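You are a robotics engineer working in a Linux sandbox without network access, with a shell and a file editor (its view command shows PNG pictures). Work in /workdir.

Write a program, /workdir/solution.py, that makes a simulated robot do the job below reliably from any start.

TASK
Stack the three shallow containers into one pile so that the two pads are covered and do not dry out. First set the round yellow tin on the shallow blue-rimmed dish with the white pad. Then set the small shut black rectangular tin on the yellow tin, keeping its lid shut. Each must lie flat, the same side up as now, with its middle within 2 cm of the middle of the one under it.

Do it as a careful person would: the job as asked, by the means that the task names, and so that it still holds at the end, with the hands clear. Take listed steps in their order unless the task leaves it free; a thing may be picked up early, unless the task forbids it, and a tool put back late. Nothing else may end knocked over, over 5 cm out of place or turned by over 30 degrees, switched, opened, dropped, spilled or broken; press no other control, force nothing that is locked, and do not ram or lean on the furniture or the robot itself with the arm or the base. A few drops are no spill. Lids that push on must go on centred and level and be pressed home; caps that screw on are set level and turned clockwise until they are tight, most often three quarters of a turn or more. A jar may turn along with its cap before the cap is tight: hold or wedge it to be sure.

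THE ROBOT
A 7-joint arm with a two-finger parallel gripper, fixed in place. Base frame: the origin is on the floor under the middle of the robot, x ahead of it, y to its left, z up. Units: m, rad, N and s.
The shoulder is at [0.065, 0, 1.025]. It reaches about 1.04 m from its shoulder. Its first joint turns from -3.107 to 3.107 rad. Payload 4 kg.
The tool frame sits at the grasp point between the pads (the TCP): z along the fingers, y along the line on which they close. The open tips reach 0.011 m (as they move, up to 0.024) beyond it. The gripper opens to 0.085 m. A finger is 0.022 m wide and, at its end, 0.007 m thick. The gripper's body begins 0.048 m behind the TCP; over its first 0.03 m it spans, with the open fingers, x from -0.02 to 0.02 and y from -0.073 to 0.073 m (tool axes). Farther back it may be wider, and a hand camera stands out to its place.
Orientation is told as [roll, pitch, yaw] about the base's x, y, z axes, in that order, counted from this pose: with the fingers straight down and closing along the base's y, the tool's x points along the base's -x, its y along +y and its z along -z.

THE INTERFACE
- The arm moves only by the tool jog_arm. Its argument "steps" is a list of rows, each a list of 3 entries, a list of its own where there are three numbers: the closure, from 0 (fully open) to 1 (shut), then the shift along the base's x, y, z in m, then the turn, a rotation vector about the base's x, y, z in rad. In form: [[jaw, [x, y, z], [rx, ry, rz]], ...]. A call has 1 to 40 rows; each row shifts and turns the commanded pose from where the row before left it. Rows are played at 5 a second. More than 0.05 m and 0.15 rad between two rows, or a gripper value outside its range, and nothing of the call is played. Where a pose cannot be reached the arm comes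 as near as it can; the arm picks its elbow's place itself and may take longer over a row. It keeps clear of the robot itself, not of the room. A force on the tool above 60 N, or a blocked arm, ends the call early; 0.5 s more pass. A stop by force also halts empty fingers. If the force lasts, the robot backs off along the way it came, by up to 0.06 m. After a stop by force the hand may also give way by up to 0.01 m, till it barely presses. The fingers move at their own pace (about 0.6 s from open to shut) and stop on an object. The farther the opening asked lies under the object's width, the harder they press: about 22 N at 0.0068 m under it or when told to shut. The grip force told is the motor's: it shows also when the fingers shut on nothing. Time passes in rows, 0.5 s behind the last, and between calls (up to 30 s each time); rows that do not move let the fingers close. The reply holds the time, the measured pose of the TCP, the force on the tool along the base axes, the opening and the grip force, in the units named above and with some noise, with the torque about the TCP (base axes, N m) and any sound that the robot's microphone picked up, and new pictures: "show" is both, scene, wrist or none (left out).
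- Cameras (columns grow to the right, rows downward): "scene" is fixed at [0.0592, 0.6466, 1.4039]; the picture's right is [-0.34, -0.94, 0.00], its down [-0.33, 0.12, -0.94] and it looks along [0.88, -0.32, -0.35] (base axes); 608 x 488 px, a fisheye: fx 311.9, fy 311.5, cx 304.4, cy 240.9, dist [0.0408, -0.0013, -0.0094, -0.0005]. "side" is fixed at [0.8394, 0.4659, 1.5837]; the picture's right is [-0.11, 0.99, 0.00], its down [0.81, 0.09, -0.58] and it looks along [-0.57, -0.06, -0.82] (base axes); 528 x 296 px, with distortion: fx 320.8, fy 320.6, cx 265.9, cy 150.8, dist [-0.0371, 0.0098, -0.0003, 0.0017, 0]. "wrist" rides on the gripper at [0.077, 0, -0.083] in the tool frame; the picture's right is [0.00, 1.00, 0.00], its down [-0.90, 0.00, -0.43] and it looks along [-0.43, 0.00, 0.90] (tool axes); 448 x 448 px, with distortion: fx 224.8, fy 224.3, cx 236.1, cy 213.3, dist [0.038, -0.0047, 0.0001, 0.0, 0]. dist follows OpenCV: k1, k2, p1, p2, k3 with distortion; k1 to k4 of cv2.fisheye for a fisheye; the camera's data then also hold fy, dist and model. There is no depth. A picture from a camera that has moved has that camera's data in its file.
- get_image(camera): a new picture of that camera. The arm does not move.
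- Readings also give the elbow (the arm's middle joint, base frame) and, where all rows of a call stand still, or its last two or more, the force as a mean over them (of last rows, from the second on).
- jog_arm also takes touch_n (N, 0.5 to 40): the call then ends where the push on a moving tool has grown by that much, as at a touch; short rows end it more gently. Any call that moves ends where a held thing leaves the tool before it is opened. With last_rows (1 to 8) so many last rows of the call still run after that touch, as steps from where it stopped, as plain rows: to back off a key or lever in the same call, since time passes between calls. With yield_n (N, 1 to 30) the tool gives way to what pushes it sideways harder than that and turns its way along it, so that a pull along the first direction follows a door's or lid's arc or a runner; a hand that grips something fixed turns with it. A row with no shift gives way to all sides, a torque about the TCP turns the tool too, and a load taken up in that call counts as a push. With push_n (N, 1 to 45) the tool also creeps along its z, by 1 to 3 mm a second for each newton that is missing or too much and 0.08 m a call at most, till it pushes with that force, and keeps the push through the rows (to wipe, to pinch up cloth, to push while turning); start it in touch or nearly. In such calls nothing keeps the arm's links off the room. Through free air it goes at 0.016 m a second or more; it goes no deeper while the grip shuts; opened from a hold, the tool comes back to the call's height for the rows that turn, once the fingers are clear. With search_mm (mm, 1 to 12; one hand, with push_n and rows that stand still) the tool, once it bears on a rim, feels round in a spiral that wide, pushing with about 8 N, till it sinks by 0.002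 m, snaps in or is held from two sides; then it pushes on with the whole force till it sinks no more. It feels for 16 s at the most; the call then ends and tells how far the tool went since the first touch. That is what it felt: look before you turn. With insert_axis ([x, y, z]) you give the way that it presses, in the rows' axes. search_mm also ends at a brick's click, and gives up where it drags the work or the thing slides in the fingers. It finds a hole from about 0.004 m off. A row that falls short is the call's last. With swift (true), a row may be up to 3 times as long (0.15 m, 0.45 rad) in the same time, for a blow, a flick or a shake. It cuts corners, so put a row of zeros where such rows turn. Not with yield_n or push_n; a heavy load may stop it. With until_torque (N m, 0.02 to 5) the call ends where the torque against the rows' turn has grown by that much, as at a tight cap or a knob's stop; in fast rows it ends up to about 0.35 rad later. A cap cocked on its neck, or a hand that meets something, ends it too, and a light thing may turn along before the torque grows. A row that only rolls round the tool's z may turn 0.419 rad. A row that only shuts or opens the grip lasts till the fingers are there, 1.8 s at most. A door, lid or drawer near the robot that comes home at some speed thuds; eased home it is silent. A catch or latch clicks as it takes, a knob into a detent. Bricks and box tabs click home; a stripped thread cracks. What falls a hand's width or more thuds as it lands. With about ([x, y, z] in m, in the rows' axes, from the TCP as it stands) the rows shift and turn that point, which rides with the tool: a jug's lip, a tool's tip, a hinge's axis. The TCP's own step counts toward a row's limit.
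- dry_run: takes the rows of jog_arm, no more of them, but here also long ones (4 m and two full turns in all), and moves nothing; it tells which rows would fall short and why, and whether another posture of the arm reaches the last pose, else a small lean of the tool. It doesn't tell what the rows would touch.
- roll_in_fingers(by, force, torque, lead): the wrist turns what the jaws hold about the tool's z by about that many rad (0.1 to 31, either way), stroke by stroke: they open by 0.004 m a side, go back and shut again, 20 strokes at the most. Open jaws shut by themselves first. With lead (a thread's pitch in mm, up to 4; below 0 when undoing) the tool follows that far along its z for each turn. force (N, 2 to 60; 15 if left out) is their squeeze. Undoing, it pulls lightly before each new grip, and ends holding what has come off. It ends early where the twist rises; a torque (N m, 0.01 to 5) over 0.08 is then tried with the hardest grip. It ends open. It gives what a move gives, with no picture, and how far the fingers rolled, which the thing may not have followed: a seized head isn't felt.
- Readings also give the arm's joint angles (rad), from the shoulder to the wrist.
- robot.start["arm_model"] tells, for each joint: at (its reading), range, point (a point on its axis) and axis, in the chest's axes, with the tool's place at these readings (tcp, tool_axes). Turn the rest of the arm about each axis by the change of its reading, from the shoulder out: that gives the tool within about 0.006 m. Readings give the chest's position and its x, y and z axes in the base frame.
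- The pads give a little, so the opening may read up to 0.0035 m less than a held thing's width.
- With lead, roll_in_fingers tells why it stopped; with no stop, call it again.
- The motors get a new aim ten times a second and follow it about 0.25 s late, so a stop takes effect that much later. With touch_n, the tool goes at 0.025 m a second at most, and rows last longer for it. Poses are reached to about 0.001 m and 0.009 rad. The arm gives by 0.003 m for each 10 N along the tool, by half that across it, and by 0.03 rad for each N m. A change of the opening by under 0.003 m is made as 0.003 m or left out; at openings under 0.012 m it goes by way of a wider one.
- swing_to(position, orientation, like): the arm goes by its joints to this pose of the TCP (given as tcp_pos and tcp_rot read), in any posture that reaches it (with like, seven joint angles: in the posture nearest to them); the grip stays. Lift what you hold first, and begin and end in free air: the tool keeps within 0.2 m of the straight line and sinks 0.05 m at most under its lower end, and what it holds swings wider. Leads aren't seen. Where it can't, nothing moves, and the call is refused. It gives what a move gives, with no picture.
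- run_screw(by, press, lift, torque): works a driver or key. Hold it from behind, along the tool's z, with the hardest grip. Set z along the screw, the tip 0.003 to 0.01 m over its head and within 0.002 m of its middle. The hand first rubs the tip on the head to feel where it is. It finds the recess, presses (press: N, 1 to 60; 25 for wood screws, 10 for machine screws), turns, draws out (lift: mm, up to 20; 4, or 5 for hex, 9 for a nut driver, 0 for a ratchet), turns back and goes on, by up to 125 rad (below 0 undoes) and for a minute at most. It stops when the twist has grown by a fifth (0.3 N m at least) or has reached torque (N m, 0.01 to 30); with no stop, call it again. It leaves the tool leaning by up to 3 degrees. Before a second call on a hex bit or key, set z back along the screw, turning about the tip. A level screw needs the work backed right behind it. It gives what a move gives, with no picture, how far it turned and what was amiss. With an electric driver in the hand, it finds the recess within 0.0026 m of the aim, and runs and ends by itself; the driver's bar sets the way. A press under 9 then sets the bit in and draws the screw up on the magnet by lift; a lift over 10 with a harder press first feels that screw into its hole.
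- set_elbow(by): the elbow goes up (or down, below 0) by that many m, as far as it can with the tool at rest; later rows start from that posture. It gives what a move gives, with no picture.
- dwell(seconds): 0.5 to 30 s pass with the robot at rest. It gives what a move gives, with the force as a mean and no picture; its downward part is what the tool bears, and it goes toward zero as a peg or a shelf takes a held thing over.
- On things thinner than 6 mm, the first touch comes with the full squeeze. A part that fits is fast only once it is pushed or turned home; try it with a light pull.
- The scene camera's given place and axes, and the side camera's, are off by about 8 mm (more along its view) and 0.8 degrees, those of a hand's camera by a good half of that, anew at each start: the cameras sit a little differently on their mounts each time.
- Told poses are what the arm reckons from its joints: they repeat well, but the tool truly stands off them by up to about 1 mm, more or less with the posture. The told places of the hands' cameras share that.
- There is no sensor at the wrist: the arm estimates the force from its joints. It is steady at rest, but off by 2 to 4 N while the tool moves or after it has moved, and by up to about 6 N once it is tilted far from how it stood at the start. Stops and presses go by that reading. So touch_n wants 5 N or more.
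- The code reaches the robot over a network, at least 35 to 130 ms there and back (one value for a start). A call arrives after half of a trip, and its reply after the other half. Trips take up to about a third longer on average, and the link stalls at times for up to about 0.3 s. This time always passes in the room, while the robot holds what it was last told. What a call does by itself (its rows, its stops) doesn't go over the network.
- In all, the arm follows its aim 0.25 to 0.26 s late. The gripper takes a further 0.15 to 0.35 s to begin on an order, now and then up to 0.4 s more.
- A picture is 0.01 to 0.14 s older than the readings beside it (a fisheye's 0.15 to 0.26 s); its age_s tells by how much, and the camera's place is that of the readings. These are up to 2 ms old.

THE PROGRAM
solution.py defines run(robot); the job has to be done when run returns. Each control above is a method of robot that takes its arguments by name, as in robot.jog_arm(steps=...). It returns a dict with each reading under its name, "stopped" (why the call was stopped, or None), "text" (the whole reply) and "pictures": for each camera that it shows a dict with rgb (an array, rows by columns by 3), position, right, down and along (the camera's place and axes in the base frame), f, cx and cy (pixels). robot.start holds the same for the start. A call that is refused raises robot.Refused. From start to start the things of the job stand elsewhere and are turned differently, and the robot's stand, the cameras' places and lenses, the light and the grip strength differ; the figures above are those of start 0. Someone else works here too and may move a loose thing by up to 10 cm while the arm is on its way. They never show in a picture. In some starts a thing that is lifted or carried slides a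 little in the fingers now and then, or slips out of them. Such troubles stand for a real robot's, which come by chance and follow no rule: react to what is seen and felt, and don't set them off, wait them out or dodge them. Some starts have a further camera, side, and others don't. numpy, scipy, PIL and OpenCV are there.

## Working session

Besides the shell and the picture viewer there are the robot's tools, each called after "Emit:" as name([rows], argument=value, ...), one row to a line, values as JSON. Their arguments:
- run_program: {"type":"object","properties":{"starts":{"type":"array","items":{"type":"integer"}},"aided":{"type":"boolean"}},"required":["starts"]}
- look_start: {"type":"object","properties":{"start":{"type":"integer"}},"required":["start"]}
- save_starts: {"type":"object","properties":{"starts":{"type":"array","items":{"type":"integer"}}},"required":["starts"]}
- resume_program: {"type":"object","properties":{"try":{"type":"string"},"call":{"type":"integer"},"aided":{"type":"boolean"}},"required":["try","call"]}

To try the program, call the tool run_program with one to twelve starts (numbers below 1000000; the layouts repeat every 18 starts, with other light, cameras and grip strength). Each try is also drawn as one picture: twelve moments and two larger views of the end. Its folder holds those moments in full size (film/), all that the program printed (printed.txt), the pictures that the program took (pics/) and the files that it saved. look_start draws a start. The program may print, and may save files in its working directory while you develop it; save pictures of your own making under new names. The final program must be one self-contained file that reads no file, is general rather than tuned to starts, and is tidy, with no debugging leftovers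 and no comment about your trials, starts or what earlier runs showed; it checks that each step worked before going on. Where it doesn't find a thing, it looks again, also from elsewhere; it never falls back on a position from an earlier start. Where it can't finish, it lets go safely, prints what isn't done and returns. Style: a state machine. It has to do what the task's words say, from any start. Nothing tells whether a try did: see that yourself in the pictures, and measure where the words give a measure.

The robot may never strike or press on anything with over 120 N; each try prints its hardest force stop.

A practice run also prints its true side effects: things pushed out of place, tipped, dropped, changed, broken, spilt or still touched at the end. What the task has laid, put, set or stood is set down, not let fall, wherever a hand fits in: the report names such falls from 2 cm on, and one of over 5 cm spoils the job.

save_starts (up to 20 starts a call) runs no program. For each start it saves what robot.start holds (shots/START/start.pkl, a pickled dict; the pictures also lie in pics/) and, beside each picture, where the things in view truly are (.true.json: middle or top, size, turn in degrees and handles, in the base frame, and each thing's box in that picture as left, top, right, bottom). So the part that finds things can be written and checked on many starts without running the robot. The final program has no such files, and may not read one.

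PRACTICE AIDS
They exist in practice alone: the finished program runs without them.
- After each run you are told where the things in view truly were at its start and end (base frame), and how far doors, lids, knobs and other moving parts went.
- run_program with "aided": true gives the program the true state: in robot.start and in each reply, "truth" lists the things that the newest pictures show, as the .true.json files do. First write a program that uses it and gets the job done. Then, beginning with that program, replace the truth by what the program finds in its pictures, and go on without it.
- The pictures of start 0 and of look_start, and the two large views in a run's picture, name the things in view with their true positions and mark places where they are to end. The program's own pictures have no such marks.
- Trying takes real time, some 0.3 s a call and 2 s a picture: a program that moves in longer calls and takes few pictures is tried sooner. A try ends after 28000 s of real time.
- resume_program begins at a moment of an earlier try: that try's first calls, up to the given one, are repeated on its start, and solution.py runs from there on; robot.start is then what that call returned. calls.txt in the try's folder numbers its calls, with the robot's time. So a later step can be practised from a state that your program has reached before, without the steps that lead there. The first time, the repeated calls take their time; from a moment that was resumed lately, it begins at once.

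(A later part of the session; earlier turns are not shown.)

Emit:
run_program(starts=[15,16,17,19,20,21,22,23,24,26,28,30], aided=true)

```text
start 15: the program ran to its end; ended at 149 s after 70 calls; force stops 0; side effects: none; picture: runs/009_start15/film.png
truly, at the start (base frame, m): oil pad tin middle [0.32, 0.578, 0.856], turned 138.0 degrees; alcohol pad dish middle [0.583, 0.316, 0.856], turned 68.0 degrees; pick tin middle [0.715, 0.179, 0.854], turned -43.0 degrees; pick tin lid middle [0.714, 0.179, 0.86], turned to -0.0 degrees (shut 0.0, open 120.0)
truly, at the end (base frame, m): oil pad tin middle [0.583, 0.317, 0.867], turned 8.0 degrees; alcohol pad dish middle [0.583, 0.316, 0.856], turned 68.0 degrees; pick tin middle [0.584, 0.316, 0.877], turned -8.0 degrees; pick tin lid middle [0.584, 0.315, 0.883], turned to -0.0 degrees (shut 0.0, open 120.0); gold control knob middle [0.719, 0.415, 0.857], turned -45.0 degrees; gold control knob middle [0.548, 0.58, 0.857], turned -45.0 degrees; gold control knob middle [0.537, 0.622, 0.857], turned -45.0 degrees; gold control knob middle [0.498, 0.683, 0.857], turned -45.0 degrees; polishing cloth middle [0.693, 0.714, 0.9], its own corners [[0.584, 0.758, 0.852], [0.719, 0.548, 0.901], [0.815, 0.714, 0.901], [0.674, 0.846, 0.901]], 95% lying open; masking tape middle [0.963, 0.526, 0.861], turned -45.0 degrees
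truly, parts that move: pick tin lid turns from 0 (shut) to 120 (open) degrees: -0 at the start, -0 to -0 on the way, -0 at the end; vibrato arm turns from 0 (shut) to 130 (open) degrees: 0 at the start, 0 to 0 on the way, 0 at the end; meter key slides from 0 (shut) to 2 (open) mm: -0 at the start, -0 to -0 on the way, -0 at the end
LIFT: stopped in row 5: the held thing left the tool; the commanded pose is now the measured one
LIFT: stopped in row 5: the held thing left the tool; the commanded pose is now the measured one
CARRY: stopped in row 15: the held thing left the tool; the commanded pose is now the measured one
Done: yellow tin 1 mm off centre, black tin 2 mm off centre

start 16: the program ran to its end; ended at 128 s after 53 calls; force stops 0; side effects: none; picture: runs/009_start16/film.png
truly, at the start (base frame, m): oil pad tin middle [0.361, 0.613, 0.856], turned -37.0 degrees; alcohol pad dish middle [0.513, 0.501, 0.856], turned 65.0 degrees; pick tin middle [0.629, 0.191, 0.854], turned 127.0 degrees
truly, at the end (base frame, m): oil pad tin middle [0.514, 0.501, 0.867], turned -44.0 degrees; alcohol pad dish middle [0.513, 0.501, 0.856], turned 65.0 degrees; pick tin middle [0.514, 0.501, 0.877], turned -171.0 degrees; pick tin lid middle [0.514, 0.502, 0.883], turned to -0.0 degrees (shut 0.0, open 120.0); gold control knob middle [0.584, 0.615, 0.857], turned -45.0 degrees; gold control knob middle [0.572, 0.658, 0.857], turned -45.0 degrees; gold control knob middle [0.534, 0.718, 0.857], turned -45.0 degrees; felt oil dauber middle [0.41, 0.806, 0.877], turned -10.0 degrees; gold control knob middle [0.754, 0.451, 0.857], turned -45.0 degrees; neck tone pot shaft middle [0.685, 0.732, 0.932], turned to 95.0 degrees (shut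 0.0, open 300.0); tone link middle [0.706, 0.703, 0.905]; neck tone pot middle [0.696, 0.735, 0.914], turned -73.0 degrees; felt polishing block middle [0.36, 0.877, 0.864], turned -69.0 degrees; polishing cloth middle [0.728, 0.749, 0.9], its own corners [[0.62, 0.793, 0.852], [0.754, 0.584, 0.901], [0.851, 0.749, 0.901], [0.709, 0.881, 0.901]], 95% lying open; neck link middle [0.712, 0.759, 0.908]; bridge tone pot shaft middle [0.761, 0.702, 0.929], turned to 205.0 degrees (shut 0.0, open 300.0)
truly, parts that move: pick tin lid turns from 0 (shut) to 120 (open) degrees: -0 at the start, -0 to -0 on the way, -0 at the end; neck tone pot shaft turns from 0 (shut) to 300 (open) degrees: 95 at the start, 95 to 95 on the way, 95 at the end; bridge tone pot shaft turns from 0 (shut) to 300 (open) degrees: 205 at the start, 205 to 205 on the way, 205 at the end; meter key slides from 0 (shut) to 2 (open) mm: -0 at the start, -0 to -0 on the way, -0 at the end
APPROACH: the yellow tin has been moved
Done: yellow tin 1 mm off centre, black tin 0 mm off centre

start 17: the program ran to its end; ended at 123 s after 52 calls; force stops 0; side effects: none; picture: runs/009_start17/film.png
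truly, at the start (base frame, m): oil pad tin middle [0.319, 0.533, 0.856], turned 95.0 degrees; alcohol pad dish middle [0.442, 0.448, 0.856], turned 28.0 degrees; pick tin middle [0.781, 0.239, 0.854], turned 124.0 degrees
truly, at the end (base frame, m): oil pad tin middle [0.442, 0.448, 0.867], turned 104.0 degrees; alcohol pad dish middle [0.442, 0.448, 0.856], turned 28.0 degrees; pick tin middle [0.443, 0.448, 0.877], turned -168.0 degrees; pick tin lid middle [0.443, 0.449, 0.883], turned to -0.0 degrees (shut 0.0, open 120.0); gold control knob middle [0.548, 0.651, 0.857], turned -45.0 degrees; gold control knob middle [0.537, 0.693, 0.857], turned -45.0 degrees; gold control knob middle [0.719, 0.486, 0.857], turned -45.0 degrees; gold control knob middle [0.498, 0.753, 0.857], turned -45.0 degrees; tone link middle [0.671, 0.739, 0.905]; neck tone pot middle [0.661, 0.77, 0.914], turned -73.0 degrees; bridge tone pot middle [0.731, 0.738, 0.913], turned -83.0 degrees; felt oil dauber middle [0.374, 0.842, 0.877], turned -10.0 degrees; earth braid middle [0.756, 0.716, 0.918]; polishing cloth middle [0.693, 0.784, 0.9], its own corners [[0.584, 0.828, 0.852], [0.719, 0.619, 0.901], [0.815, 0.784, 0.901], [0.673, 0.916, 0.901]], 95% lying open; neck link middle [0.677, 0.794, 0.908]; guitar pick middle [0.846, 0.351, 0.851], turned -35.0 degrees
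truly, parts that move: pick tin lid turns from 0 (shut) to 120 (open) degrees: -0 at the start, -0 to -0 on the way, -0 at the end; meter key slides from 0 (shut) to 2 (open) mm: -0 at the start, -0 to -0 on the way, -0 at the end; vibrato arm turns from 0 (shut) to 130 (open) degrees: 0 at the start, 0 to 0 on the way, 0 at the end
APPROACH: the yellow tin has been moved
Done: yellow tin 0 mm off centre, black tin 1 mm off centre

start 19: the program ran to its end; ended at 139 s after 63 calls; force stops 0; side effects: none; picture: runs/009_start19/film.png
truly, at the start (base frame, m): oil pad tin middle [0.465, 0.521, 0.856], turned -167.0 degrees; alcohol pad dish middle [0.548, 0.309, 0.856], turned -106.0 degrees; pick tin middle [0.485, 0.415, 0.854], turned -105.0 degrees; pick tin lid middle [0.484, 0.415, 0.86], turned to -0.0 degrees (shut 0.0, open 120.0)
truly, at the end (base frame, m): oil pad tin middle [0.55, 0.31, 0.867], turned 119.0 degrees; alcohol pad dish middle [0.548, 0.309, 0.856], turned -106.0 degrees; pick tin middle [0.548, 0.311, 0.877], turned -109.0 degrees; pick tin lid middle [0.548, 0.311, 0.883], turned to -0.0 degrees (shut 0.0, open 120.0); gold control knob middle [0.754, 0.451, 0.857], turned -45.0 degrees; gold control knob middle [0.584, 0.615, 0.857], turned -45.0 degrees; guitar pick middle [0.881, 0.316, 0.851], turned -35.0 degrees; gold control knob middle [0.572, 0.658, 0.857], turned -45.0 degrees; guitar pick middle [0.931, 0.265, 0.851], turned 85.0 degrees; gold control knob middle [0.534, 0.718, 0.857], turned -45.0 degrees; tone link middle [0.706, 0.703, 0.905]; neck tone pot shaft middle [0.685, 0.732, 0.932], turned to 95.0 degrees (shut 0.0, open 300.0); earth braid middle [0.791, 0.681, 0.918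]
truly, parts that move: pick tin lid turns from 0 (shut) to 120 (open) degrees: -0 at the start, -0 to 4.1 on the way, -0 at the end; neck tone pot shaft turns from 0 (shut) to 300 (open) degrees: 95 at the start, 95 to 95 on the way, 95 at the end; meter key slides from 0 (shut) to 2 (open) mm: -0 at the start, -0 to -0 on the way, -0 at the end; bridge volume pot shaft turns from 0 (shut) to 300 (open) degrees: 260 at the start, 260 to 260 on the way, 260 at the end
FEEL_BENCH: the yellow tin has come to lie where the bench was to be felt
Done: yellow tin 1 mm off centre, black tin 2 mm off centre

start 20: the program ran to its end; ended at 124 s after 48 calls; force stops 0; side effects: none; picture: runs/009_start20/film.png
truly, at the start (base frame, m): oil pad tin middle [0.167, 0.71, 0.856], turned 85.0 degrees; alcohol pad dish middle [0.525, 0.205, 0.856], turned -81.0 degrees; pick tin middle [0.581, 0.093, 0.854], turned -60.0 degrees; gold control knob middle [0.648, 0.415, 0.857], turned -45.0 degrees; pick tin lid middle [0.581, 0.093, 0.86], turned to -0.0 degrees (shut 0.0, open 120.0); gold control knob middle [0.478, 0.58, 0.857], turned -45.0 degrees; gold control knob middle [0.467, 0.622, 0.857], turned -45.0 degrees; guitar pick middle [0.775, 0.28, 0.851], turned -35.0 degrees; tone link middle [0.601, 0.668, 0.905]; gold control knob middle [0.428, 0.682, 0.857], turned -45.0 degrees; bridge tone pot shaft middle [0.655, 0.666, 0.929], turned to 205.0 degrees (shut 0.0, open 300.0); earth braid middle [0.685, 0.645, 0.918]; neck tone pot middle [0.59, 0.699, 0.914], turned -73.0 degrees; bridge tone pot middle [0.66, 0.667, 0.913], turned -83.0 degrees; vibrato arm middle [0.766, 0.595, 0.942], turned to 0.0 degrees (shut 0.0, open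 130.0)
truly, at the end (base frame, m): oil pad tin middle [0.524, 0.207, 0.867], turned -28.0 degrees; alcohol pad dish middle [0.525, 0.205, 0.856], turned -82.0 degrees; pick tin middle [0.524, 0.206, 0.877], turned -14.0 degrees; pick tin lid middle [0.524, 0.205, 0.883], turned to -0.0 degrees (shut 0.0, open 120.0); gold control knob middle [0.648, 0.415, 0.857], turned -45.0 degrees; guitar pick middle [0.775, 0.28, 0.851], turned -35.0 degrees; gold control knob middle [0.478, 0.58, 0.857], turned -45.0 degrees; gold control knob middle [0.467, 0.622, 0.857], turned -45.0 degrees
truly, parts that move: pick tin lid turns from 0 (shut) to 120 (open) degrees: -0 at the start, -0 to -0 on the way, -0 at the end; bridge tone pot shaft turns from 0 (shut) to 300 (open) degrees: 205 at the start, 205 to 205 on the way, 205 at the end; vibrato arm turns from 0 (shut) to 130 (open) degrees: 0 at the start, 0 to 0 on the way, 0 at the end; scale key slides from 0 (shut) to 2 (open) mm: -0 at the start, -0 to -0 on the way, -0 at the end; top bench drawer unit drawer slides from 0 (shut) to 475 (open) mm: 0 at the start, 0 to 0 on the way, 0 at the end; vibrato rocker turns from -2 (shut) to 12 (open) degrees: -0 at the start, -0 to -0 on the way, -0 at the end
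Done: yellow tin 2 mm off centre, black tin 1 mm off centre

start 21: the program ran to its end; ended at 121 s after 49 calls; force stops 0; side effects: none; picture: runs/009_start21/film.png
truly, at the start (base frame, m): oil pad tin middle [0.356, 0.522, 0.856], turned 81.0 degrees; alcohol pad dish middle [0.546, 0.424, 0.856], turned 30.0 degrees; pick tin middle [0.701, 0.13, 0.854], turned -160.0 degrees; gold control knob middle [0.549, 0.651, 0.857], turned -45.0 degrees
truly, at the end (base frame, m): oil pad tin middle [0.546, 0.426, 0.867], turned 10.0 degrees; alcohol pad dish middle [0.546, 0.424, 0.856], turned 30.0 degrees; pick tin middle [0.546, 0.425, 0.877], turned 3.0 degrees; pick tin lid middle [0.546, 0.424, 0.883], turned to -0.0 degrees (shut 0.0, open 120.0); gold control knob middle [0.549, 0.651, 0.857], turned -45.0 degrees; gold control knob middle [0.537, 0.693, 0.857], turned -45.0 degrees; gold control knob middle [0.719, 0.486, 0.857], turned -45.0 degrees; gold control knob middle [0.499, 0.753, 0.857], turned -45.0 degrees; tone link middle [0.671, 0.739, 0.905]; neck tone pot middle [0.661, 0.77, 0.914], turned -73.0 degrees; felt oil dauber middle [0.375, 0.841, 0.877], turned -10.0 degrees; guitar pick middle [0.846, 0.351, 0.851], turned -35.0 degrees; bridge tone pot middle [0.731, 0.738, 0.913], turned -83.0 degrees; earth braid middle [0.756, 0.716, 0.918]; polishing cloth middle [0.693, 0.784, 0.9], its own corners [[0.584, 0.828, 0.852], [0.719, 0.619, 0.901], [0.815, 0.784, 0.901], [0.674, 0.916, 0.901]], 95% lying open
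truly, parts that move: pick tin lid turns from 0 (shut) to 120 (open) degrees: -0 at the start, -0 to -0 on the way, -0 at the end; vibrato arm turns from 0 (shut) to 130 (open) degrees: 0 at the start, 0 to 0 on the way, 0 at the end
Done: yellow tin 2 mm off centre, black tin 1 mm off centre

start 22: the program ran to its end; ended at 1906 s after 681 calls; force stops 0; side effects: none; picture: runs/009_start22/film.png
truly, at the start (base frame, m): oil pad tin middle [0.307, 0.699, 0.856], turned 172.0 degrees; alcohol pad dish middle [0.447, 0.424, 0.856], turned -91.0 degrees; pick tin middle [0.646, 0.204, 0.854], turned 69.0 degrees
truly, at the end (base frame, m): oil pad tin middle [0.348, 0.781, 0.856], turned 168.0 degrees; alcohol pad dish middle [0.447, 0.424, 0.856], turned -91.0 degrees; pick tin middle [0.646, 0.204, 0.854], turned 69.0 degrees; felt oil dauber middle [0.304, 0.842, 0.877], turned -10.0 degrees; gold control knob middle [0.427, 0.753, 0.857], turned -45.0 degrees; gold control knob middle [0.466, 0.693, 0.857], turned -45.0 degrees; gold control knob middle [0.478, 0.651, 0.857], turned -45.0 degrees; felt polishing block middle [0.254, 0.912, 0.864], turned -69.0 degrees; neck tone pot middle [0.59, 0.77, 0.914], turned -73.0 degrees; tone link middle [0.6, 0.739, 0.905]; meter key middle [0.342, 0.99, 0.875], slid to -0.0 (shut 0.0, open 0.002); gauss meter middle [0.36, 1.018, 0.863], turned -33.0 degrees; neck link middle [0.606, 0.794, 0.908]; output jack middle [0.577, 0.845, 0.909], turned -47.0 degrees; polishing cloth middle [0.622, 0.784, 0.9], its own corners [[0.513, 0.828, 0.852], [0.648, 0.619, 0.901], [0.744, 0.784, 0.901], [0.603, 0.916, 0.901]], 95% lying open; jack lead middle [0.601, 0.829, 0.905]
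truly, parts that move: pick tin lid turns from 0 (shut) to 120 (open) degrees: -0 at the start, -0 to -0 on the way, -0 at the end; vibrato arm turns from 0 (shut) to 130 (open) degrees: 0 at the start, 0 to 0 on the way, 0 at the end; meter key slides from 0 (shut) to 2 (open) mm: -0 at the start, -0 to -0 on the way, -0 at the end; bridge volume pot shaft turns from 0 (shut) to 300 (open) degrees: 260 at the start, 260 to 260 on the way, 260 at the end
CALIBRATE: the views of the yellow tin do not agree
CALIBRATE: the views of the yellow tin do not agree
CALIBRATE: the views of the yellow tin do not agree
CALIBRATE: the views of the yellow tin do not agree
CALIBRATE: the views of the yellow tin do not agree
CALIBRATE: the views of the yellow tin do not agree
CALIBRATE: the views of the yellow tin do not agree
CALIBRATE: the views of the yellow tin do not agree
CALIBRATE: the views of the yellow tin do not agree
CALIBRATE: the views of the yellow tin do not agree
CALIBRATE: the views of the yellow tin do not agree
CALIBRATE: the views of the yellow tin do not agree
CALIBRATE: the views of the yellow tin do not agree
CALIBRATE: the views of the yellow tin do not agree
CALIBRATE: the views of the yellow tin do not agree
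CALIBRATE: the views of the yellow tin do not agree
CALIBRATE: the views of the yellow tin do not agree
CALIBRATE: the views of the yellow tin do not agree
CALIBRATE: the views of the yellow tin do not agree
CALIBRATE: the views of the yellow tin do not agree
CALIBRATE: the views of the yellow tin do not agree
CALIBRATE: the views of the yellow tin do not agree
CALIBRATE: the views of the yellow tin do not agree
CALIBRATE: the views of the yellow tin do not agree
CALIBRATE: the views of the yellow tin do not agree
CALIBRATE: the views of the yellow tin do not agree
CALIBRATE: the views of the yellow tin do not agree
CALIBRATE: the views of the yellow tin do not agree
CALIBRATE: the views of the yellow tin do not agree
CALIBRATE: the views of the yellow tin do not agree
CALIBRATE: the views of the yellow tin do not agree
CALIBRATE: the views of the yellow tin do not agree
CALIBRATE: the views of the yellow tin do not agree
CALIBRATE: the views of the yellow tin do not agree
CALIBRATE: the views of the yellow tin do not agree
CALIBRATE: the views of the yellow tin do not agree
CALIBRATE: the views of the yellow tin do not agree
CALIBRATE: the views of the yellow tin do not agree
CALIBRATE: the views of the yellow tin do not agree
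SURVEY: stopped in row 6: the arm was blocked (arm near the robot's body); the commanded pose is now the measured one
Stopped: too many attempts have failed.
Not done: the yellow tin does not lie on the blue-rimmed dish.
Not done: the black tin does not lie on the yellow tin.

start 23: the program ran to its end; ended at 122 s after 48 calls; force stops 0; side effects: none; picture: runs/009_start23/film.png
truly, at the start (base frame, m): oil pad tin middle [0.211, 0.629, 0.856], turned -102.0 degrees; alcohol pad dish middle [0.424, 0.422, 0.856], turned -66.0 degrees; pick tin middle [0.769, 0.262, 0.854], turned 85.0 degrees; gold control knob middle [0.478, 0.651, 0.857], turned -45.0 degrees; gold control knob middle [0.648, 0.486, 0.857], turned -45.0 degrees; gold control knob middle [0.467, 0.693, 0.857], turned -45.0 degrees
truly, at the end (base frame, m): oil pad tin middle [0.422, 0.423, 0.867], turned 179.0 degrees; alcohol pad dish middle [0.424, 0.422, 0.856], turned -66.0 degrees; pick tin middle [0.423, 0.422, 0.877], turned -169.0 degrees; pick tin lid middle [0.423, 0.422, 0.883], turned to -0.0 degrees (shut 0.0, open 120.0); gold control knob middle [0.648, 0.486, 0.857], turned -45.0 degrees; gold control knob middle [0.478, 0.651, 0.857], turned -45.0 degrees; gold control knob middle [0.467, 0.693, 0.857], turned -45.0 degrees; gold control knob middle [0.428, 0.753, 0.857], turned -45.0 degrees; tone link middle [0.601, 0.739, 0.905]; guitar pick middle [0.775, 0.351, 0.851], turned -35.0 degrees; neck tone pot middle [0.59, 0.77, 0.914], turned -73.0 degrees; earth braid middle [0.685, 0.716, 0.918]; bridge tone pot middle [0.66, 0.738, 0.913], turned -83.0 degrees; polishing cloth middle [0.623, 0.784, 0.9], its own corners [[0.514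, 0.828, 0.852], [0.648, 0.619, 0.901], [0.745, 0.784, 0.901], [0.603, 0.916, 0.901]], 95% lying open; vibrato arm middle [0.766, 0.666, 0.942], turned to 0.0 degrees (shut 0.0, open 130.0); bridge volume pot middle [0.698, 0.753, 0.941], turned -41.0 degrees
truly, parts that move: pick tin lid turns from 0 (shut) to 120 (open) degrees: -0 at the start, -0 to -0 on the way, -0 at the end; vibrato arm turns from 0 (shut) to 130 (open) degrees: 0 at the start, 0 to 0 on the way, 0 at the end
Done: yellow tin 2 mm off centre, black tin 2 mm off centre

start 24: the program ran to its end; ended at 145 s after 64 calls; force stops 0; side effects: none; picture: runs/009_start24/film.png
truly, at the start (base frame, m): oil pad tin middle [0.268, 0.512, 0.856], turned 2.0 degrees; alcohol pad dish middle [0.45, 0.492, 0.856], turned -22.0 degrees; pick tin middle [0.691, 0.26, 0.854], turned -38.0 degrees
truly, at the end (base frame, m): oil pad tin middle [0.448, 0.493, 0.867], turned -66.0 degrees; alcohol pad dish middle [0.45, 0.492, 0.856], turned -22.0 degrees; pick tin middle [0.449, 0.492, 0.877], turned 13.0 degrees; pick tin lid middle [0.449, 0.492, 0.883], turned to -0.0 degrees (shut 0.0, open 120.0); gold control knob middle [0.442, 0.615, 0.857], turned -45.0 degrees; gold control knob middle [0.431, 0.658, 0.857], turned -45.0 degrees; gold control knob middle [0.613, 0.451, 0.857], turned -45.0 degrees; tone link middle [0.565, 0.703, 0.905]; neck tone pot shaft middle [0.544, 0.732, 0.932], turned to 95.0 degrees (shut 0.0, open 300.0); gold control knob middle [0.392, 0.718, 0.857], turned -45.0 degrees; neck tone pot middle [0.555, 0.735, 0.914], turned -73.0 degrees; bridge tone pot shaft middle [0.62, 0.702, 0.929], turned to 205.0 degrees (shut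 0.0, open 300.0); bridge tone pot middle [0.625, 0.703, 0.913], turned -83.0 degrees; earth braid middle [0.65, 0.681, 0.918]; polishing cloth middle [0.587, 0.749, 0.9], its own corners [[0.478, 0.793, 0.852], [0.613, 0.584, 0.901], [0.709, 0.749, 0.901], [0.567, 0.881, 0.901]], 95% lying open; bridge link middle [0.648, 0.706, 0.913]
truly, parts that move: pick tin lid turns from 0 (shut) to 120 (open) degrees: -0 at the start, -0 to -0 on the way, -0 at the end; vibrato arm turns from 0 (shut) to 130 (open) degrees: 0 at the start, 0 to 0 on the way, 0 at the end; neck tone pot shaft turns from 0 (shut) to 300 (open) degrees: 95 at the start, 95 to 95 on the way, 95 at the end; bridge tone pot shaft turns from 0 (shut) to 300 (open) degrees: 205 at the start, 205 to 205 on the way, 205 at the end; vibrato rocker turns from -2 (shut) to 12 (open) degrees: -0 at the start, -0 to -0 on the way, -0 at the end
CARRY: stopped in row 8: the held thing left the tool; the commanded pose is now the measured one
CARRY: stopped in row 7: the held thing left the tool; the commanded pose is now the measured one
Done: yellow tin 2 mm off centre, black tin 1 mm off centre

start 26: the program ran to its end; ended at 104 s after 48 calls; force stops 0; side effects: none; picture: runs/009_start26/film.png
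truly, at the start (base frame, m): oil pad tin middle [0.337, 0.516, 0.856], turned -76.0 degrees; alcohol pad dish middle [0.404, 0.398, 0.856], turned 71.0 degrees; pick tin middle [0.506, 0.355, 0.854], turned -30.0 degrees; pick tin lid middle [0.506, 0.355, 0.86], turned to -0.0 degrees (shut 0.0, open 120.0)
truly, at the end (base frame, m): oil pad tin middle [0.403, 0.4, 0.867], turned -140.0 degrees; alcohol pad dish middle [0.404, 0.398, 0.856], turned 71.0 degrees; pick tin middle [0.404, 0.399, 0.877], turned 12.0 degrees; pick tin lid middle [0.404, 0.398, 0.883], turned to -0.0 degrees (shut 0.0, open 120.0); gold control knob middle [0.478, 0.58, 0.857], turned -45.0 degrees; polishing cloth middle [0.622, 0.714, 0.9], its own corners [[0.513, 0.758, 0.852], [0.648, 0.548, 0.901], [0.744, 0.714, 0.901], [0.603, 0.846, 0.901]], 95% lying open; felt oil dauber middle [0.304, 0.771, 0.877], turned -10.0 degrees
truly, parts that move: pick tin lid turns from 0 (shut) to 120 (open) degrees: -0 at the start, -0 to -0 on the way, -0 at the end
Done: yellow tin 1 mm off centre, black tin 1 mm off centre

start 28: the program ran to its end; ended at 149 s after 65 calls; force stops 0; side effects: none; picture: runs/009_start28/film.png
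truly, at the start (base frame, m): oil pad tin middle [0.378, 0.561, 0.856], turned 97.0 degrees; alcohol pad dish middle [0.73, 0.342, 0.856], turned -15.0 degrees; pick tin middle [0.716, 0.18, 0.854], turned 72.0 degrees; pick tin lid middle [0.717, 0.18, 0.86], turned to -0.0 degrees (shut 0.0, open 120.0)
truly, at the end (base frame, m): oil pad tin middle [0.73, 0.343, 0.867], turned 8.0 degrees; alcohol pad dish middle [0.73, 0.342, 0.856], turned -15.0 degrees; pick tin middle [0.73, 0.342, 0.877], turned 158.0 degrees; pick tin lid middle [0.73, 0.343, 0.883], turned to -0.0 degrees (shut 0.0, open 120.0); gold control knob middle [0.719, 0.486, 0.857], turned -45.0 degrees; guitar pick middle [0.846, 0.351, 0.851], turned -35.0 degrees; guitar pick middle [0.896, 0.3, 0.851], turned 85.0 degrees; gold control knob middle [0.549, 0.651, 0.857], turned -45.0 degrees; gold control knob middle [0.537, 0.693, 0.857], turned -45.0 degrees; vibrato arm middle [0.837, 0.666, 0.942], turned to 0.0 degrees (shut 0.0, open 130.0); earth braid middle [0.756, 0.716, 0.918]; tone link middle [0.671, 0.739, 0.905]; bridge tone pot middle [0.731, 0.738, 0.913], turned -83.0 degrees; vibrato rocker middle [0.84, 0.696, 0.925], turned to -0.0 degrees (shut -2.0, open 12.0); bridge link middle [0.755, 0.741, 0.913]; neck tone pot middle [0.661, 0.77, 0.914], turned -73.0 degrees
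truly, parts that move: pick tin lid turns from 0 (shut) to 120 (open) degrees: -0 at the start, -0 to -0 on the way, -0 at the end; vibrato arm turns from 0 (shut) to 130 (open) degrees: 0 at the start, 0 to 0 on the way, 0 at the end; vibrato rocker turns from -2 (shut) to 12 (open) degrees: -0 at the start, -0 to -0 on the way, -0 at the end
LIFT: stopped in row 5: the held thing left the tool; the commanded pose is now the measured one
CARRY: stopped in row 8: the held thing left the tool; the commanded pose is now the measured one
Done: yellow tin 1 mm off centre, black tin 0 mm off centre

start 30: the program ran to its end; ended at 118 s after 48 calls; force stops 0; side effects: none; picture: runs/009_start30/film.png
truly, at the start (base frame, m): oil pad tin middle [0.316, 0.712, 0.856], turned 162.0 degrees; alcohol pad dish middle [0.388, 0.431, 0.856], turned -164.0 degrees; pick tin middle [0.624, 0.17, 0.854], turned 126.0 degrees; gold control knob middle [0.478, 0.651, 0.857], turned -45.0 degrees; gold control knob middle [0.467, 0.693, 0.857], turned -45.0 degrees
truly, at the end (base frame, m): oil pad tin middle [0.389, 0.43, 0.867], turned 93.0 degrees; alcohol pad dish middle [0.388, 0.431, 0.856], turned -164.0 degrees; pick tin middle [0.389, 0.43, 0.877], turned -165.0 degrees; pick tin lid middle [0.389, 0.431, 0.883], turned to -0.0 degrees (shut 0.0, open 120.0); gold control knob middle [0.478, 0.651, 0.857], turned -45.0 degrees; gold control knob middle [0.648, 0.486, 0.857], turned -45.0 degrees; gold control knob middle [0.467, 0.693, 0.857], turned -45.0 degrees; gold control knob middle [0.428, 0.753, 0.857], turned -45.0 degrees; tone link middle [0.601, 0.739, 0.905]; neck tone pot middle [0.59, 0.77, 0.914], turned -73.0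 degrees; bridge tone pot middle [0.66, 0.738, 0.913], turned -83.0 degrees; earth braid middle [0.685, 0.716, 0.918]; guitar pick middle [0.775, 0.351, 0.851], turned -35.0 degrees; polishing cloth middle [0.623, 0.784, 0.9], its own corners [[0.514, 0.828, 0.852], [0.648, 0.619, 0.901], [0.745, 0.784, 0.901], [0.603, 0.916, 0.901]], 95% lying open; neck link middle [0.607, 0.794, 0.908]; felt oil dauber middle [0.304, 0.841, 0.877], turned -10.0 degrees
truly, parts that move: pick tin lid turns from 0 (shut) to 120 (open) degrees: -0 at the start, -0 to -0 on the way, -0 at the end; meter key slides from 0 (shut) to 2 (open) mm: -0 at the start, -0 to -0 on the way, -0 at the end; neck volume pot shaft turns from 0 (shut) to 300 (open) degrees: 150 at the start, 150 to 150 on the way, 150 at the end; vibrato arm turns from 0 (shut) to 130 (open) degrees: 0 at the start, 0 to 0 on the way, 0 at the end
Done: yellow tin 1 mm off centre, black tin 1 mm off centre
```

```bash
cd /workdir && wc -l src/*.py && cat src/a_head.py && cat src/c_arm.py
```

```text
  193 src/a_head.py
  254 src/b_vision.py
   71 src/c_arm.py
  159 src/d_plan.py
  528 src/e_job.py
 1205 total
"""Stack the yellow tin on the blue-rimmed dish, then the black tin on the yellow one.

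The things are found with the wrist camera, by fitting their outlines. A state
machine looks at how they lie, moves the one that is out of place and looks
again, so a thing that was moved or has slipped is simply taken up anew.
"""
import itertools
import math
from collections import Counter
from dataclasses import dataclass
from enum import Enum, auto

import cv2
import numpy as np
from scipy import ndimage
from scipy.optimize import least_squares
from scipy.spatial.transform import Rotation

UP = np.array([0.0, 0.0, 1.0])

# The robot (m). Tool axes: x toward the camera, y between the pads, z along the fingers.
SHOULDER = np.array([0.065, 0.0, 1.025])
WRIST_TO_TCP = 0.31
EASY_SPAN = 0.70            # shoulder to wrist with the elbow still well bent
FULL_SPAN = 0.725
MAX_LEAN = 0.75
CAMERA_IN_TOOL = np.array([0.077, 0.0, -0.083])
CAMERA_LEAN = 0.44          # the tool's lean at which the camera looks straight down
NEAREST_EYE = 0.45          # a camera nearer to the shoulder than this folds the elbow too far
FULL_OPENING = 0.085
FINGER_WIDTH = 0.022
FINGER_THICKNESS = 0.007

# The job (m).
USUAL_BENCH_HEIGHT = 0.85   # a first guess; the height is then seen and felt
CENTRED = 0.012             # counts as centred, with room to spare inside the 2 cm
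CLEARANCE = 0.012           # between a carried thing and what it is to lie on
TRAVEL_HEIGHT = 0.095       # of the empty hand's TCP over the bench
GATE = 0.085                # how far short of its goal a carried thing waits for a look
SQUEEZE = 0.010             # how far under a thing's width the jaws are told to close
TOUCH = 6.0                 # N
MAX_VISITS = 40             # of any one state


@dataclass(frozen=True)
class Mark:
    """An outline that shows in pictures: a thing's silhouette, or else a patch on its top."""
    colour: str             # the colour map in which it stands out
    contrast: float         # the least step of that map across it
    patch: tuple = None     # length and width


@dataclass(frozen=True)
class Shape:
    """A flat round or rectangular container."""
    name: str
    length: float
    width: float
    height: float
    is_round: bool
    marks: tuple


BLUE_RIM = Mark("blue", 0.03)
YELLOW_PAD = Mark("yellow", 0.08, (0.0612, 0.0612))
DARK_BODY = Mark("dark", 0.10)
LID_WINDOW = Mark("sheen", 0.04, (0.0317, 0.0198))

DISH = Shape("blue-rimmed dish", 0.080, 0.080, 0.0115, True, (BLUE_RIM,))
YELLOW = Shape("yellow tin", 0.063, 0.063, 0.0115, True, (YELLOW_PAD,))
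BLACK = Shape("black tin", 0.0435, 0.030, 0.0095, False, (DARK_BODY, LID_WINDOW))
THINGS = (DISH, YELLOW, BLACK)      # the pile, from the bottom up


class Trouble(Exception):
    """A step did not work; the job can go on after another look."""


class Unfinished(Exception):
    """The job cannot be finished."""


# ---------------------------------------------------------------- geometry

def wrap(angle):
    return (angle + math.pi) % math.tau - math.pi


def way(angle):
    """The level unit vector at this angle from the base's x."""
    return np.array([math.cos(angle), math.sin(angle), 0.0])


def bearing(point):
    """The direction of a point from the shoulder."""
    return math.atan2(point[1] - SHOULDER[1], point[0] - SHOULDER[0])


def apart(a, b):
    """The level distance between two points or poses."""
    return math.hypot(a[0] - b[0], a[1] - b[1])


def tool_axes(heading, lean):
    """The tool's axes as columns: camera toward the heading, fingers leaning that way too."""
    x = math.cos(lean) * way(heading) + math.sin(lean) * UP
    z = math.sin(lean) * way(heading) - math.cos(lean) * UP
    return np.column_stack([x, np.cross(z, x), z])


def tip_reach(opening):
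    """How far the fingertips stand beyond the TCP; they swing forward as they close."""
    return math.sqrt(0.057 ** 2 - (opening / 2 - 0.007) ** 2) - 0.033


def span(tcp, heading, lean):
    """The distance from shoulder to wrist in this pose of the tool."""
    return np.linalg.norm(tcp - WRIST_TO_TCP * tool_axes(heading, lean)[:, 2] - SHOULDER)


def least_lean(tcp_at, heading, least=0.0):
    """The least lean with which the TCP at tcp_at(lean) is in easy reach, or None."""
    for lean in np.arange(least, MAX_LEAN, 0.02):
        if span(tcp_at(lean), heading, lean) < EASY_SPAN:
            return lean
    return None


def box_corners(x, y, z):
    return np.array(list(itertools.product(x, y, z)))


# A thing's pose is [x, y, z of its middle, tilt about x, tilt about y, yaw].

def pose_axes(pose):
    tilt = Rotation.from_rotvec([pose[3], pose[4], 0.0])
    return (tilt * Rotation.from_rotvec(pose[5] * UP)).as_matrix()


def tilt_of(pose):
    return math.hypot(pose[3], pose[4])


def turned(pose, angle):
    """A pose turned about the upright through its middle."""
    tilt = Rotation.from_rotvec(angle * UP).apply([pose[3], pose[4], 0.0])
    return np.array([*pose[:3], *tilt[:2], pose[5] + angle])


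def placed(points, pose):
    """Points given in a thing's own axes, in the base frame."""
    return points @ pose_axes(pose).T + pose[:3]


def perimeter(shape, count=48, size=None):
    """Points round a shape at its middle height, and their outward normals, in its own axes."""
    half = np.array([*(size or (shape.length, shape.width)), 0.0]) / 2
    if shape.is_round:
        normals = np.array([way(a) for a in np.arange(count) * math.tau / count])
        return normals * half, normals
    points, normals = [], []
    for side in np.arange(4) * math.pi / 2:
        for along in np.linspace(-0.8, 0.8, count // 4):
            points.append((way(side) + along * way(side + math.pi / 2)) * half)
            normals.append(way(side))
    return np.array(points), np.array(normals)


def hull_points(shape, margin=0.0):
    """Points whose hull is the shape grown by a margin, in its own axes."""
    signs = np.array([-1.0, 1.0])
    heights = signs * shape.height / 2
    if not shape.is_round:
        return box_corners(signs * (shape.length / 2 + margin), signs * (shape.width / 2 + margin), heights)
    points, normals = perimeter(shape)
    return np.vstack([points + margin * normals + z * UP for z in heights])


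def half_height(shape, pose):
    """How far a thing in this pose reaches above and below its middle."""
    return (hull_points(shape) @ pose_axes(pose)[2]).max()


def distance_from(shape, pose, points):
    """The level distance of points from a thing's footprint, negative inside it."""
    offsets = np.asarray(points)[..., :2] - pose[:2]
    if shape.is_round:
        return np.linalg.norm(offsets, axis=-1) - shape.length / 2
    sides = np.column_stack([way(pose[5])[:2], way(pose[5] + math.pi / 2)[:2]])
    beyond = np.abs(offsets @ sides) - np.array([shape.length, shape.width]) / 2
    return np.linalg.norm(np.maximum(beyond, 0), axis=-1) + np.minimum(beyond.max(axis=-1), 0)


# ---------------------------------------------------------------- the arm

class Arm:
    """Moves the tool through waypoints (TCP, heading, lean) and keeps the latest readings."""

    def __init__(self, robot):
        self.robot = robot
        self.opening = FULL_OPENING
        self.read(robot.start)

    def read(self, reply):
        self.reply = reply
        self.tcp = np.array(reply["tcp_pos"], float)
        self.axes = Rotation.from_euler("xyz", reply["tcp_rot"]).as_matrix() @ np.diag([-1.0, 1.0, -1.0])
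        self.width = reply["grip_width"]
        # The heading is counted on with the last joint, so that turns never cross its stop.
        by_joint = bearing(self.tcp) + reply["joint angles"][6]
        self.heading = by_joint + wrap(math.atan2(self.axes[0, 1], -self.axes[1, 1]) - by_joint)
        self.lean = math.asin(self.axes[2, 0])

    @property
    def holding(self):
        return self.width > self.opening + 0.003 and self.reply["grasp_force"] > 4

    def row(self, shift=(0, 0, 0), turn=(0, 0, 0)):
        return [1 - self.opening / FULL_OPENING, [float(v) for v in shift], [float(v) for v in turn]]

    def play(self, rows, **options):
        """Play rows, in as many calls as they take; False if the robot stopped them."""
        for first in range(0, len(rows), 40):
            self.read(self.robot.jog_arm(steps=rows[first:first + 40], **options))
            if self.reply["stopped"]:
                return False
        return True

    def rows_through(self, waypoints, pace):
        here, axes = np.array([*self.tcp, self.heading, self.lean]), self.axes
        rows = []
        for tcp, heading, lean in waypoints:
            change = np.array([*tcp, heading, lean]) - here
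            count = max(1, math.ceil(max(np.linalg.norm(change[:3]) / pace, np.linalg.norm(change[3:]) / 0.11)))
            for _ in range(count):
                here = here + change / count
                turned = tool_axes(*here[3:])
                rows.append(self.row(change[:3] / count, Rotation.from_matrix(turned @ axes.T).as_rotvec()))
                axes = turned
        return rows

    def follow(self, waypoints, pace=0.04, tolerance=0.008, **options):
        """Go through the waypoints and come to rest at the last."""
        finished = self.play(self.rows_through(waypoints, pace) + [self.row()], **options)
        if not finished or np.linalg.norm(self.tcp - waypoints[-1][0]) > tolerance:
            raise Trouble(self.reply["stopped"] or "the arm fell short of its aim")

    def feel_to(self, tcp, pace=0.002):
        """Creep toward a point; True if something was touched on the way."""
        return not self.play(self.rows_through([(tcp, self.heading, self.lean)], pace), touch_n=TOUCH)

    def rise(self, height):
        self.play(self.rows_through([(self.tcp + height * UP, self.heading, self.lean)], 0.02))

    def set_jaws(self, opening):
        self.opening = min(opening, FULL_OPENING)
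        self.play([self.row()] * 3)

    def view(self, mount):
        """The wrist picture of the last move, or a new one."""
        pictures = self.reply.get("pictures") or self.robot.get_image(camera="wrist")["pictures"]
        return View(pictures["wrist"], self.tcp, self.axes, self.width, mount)
```

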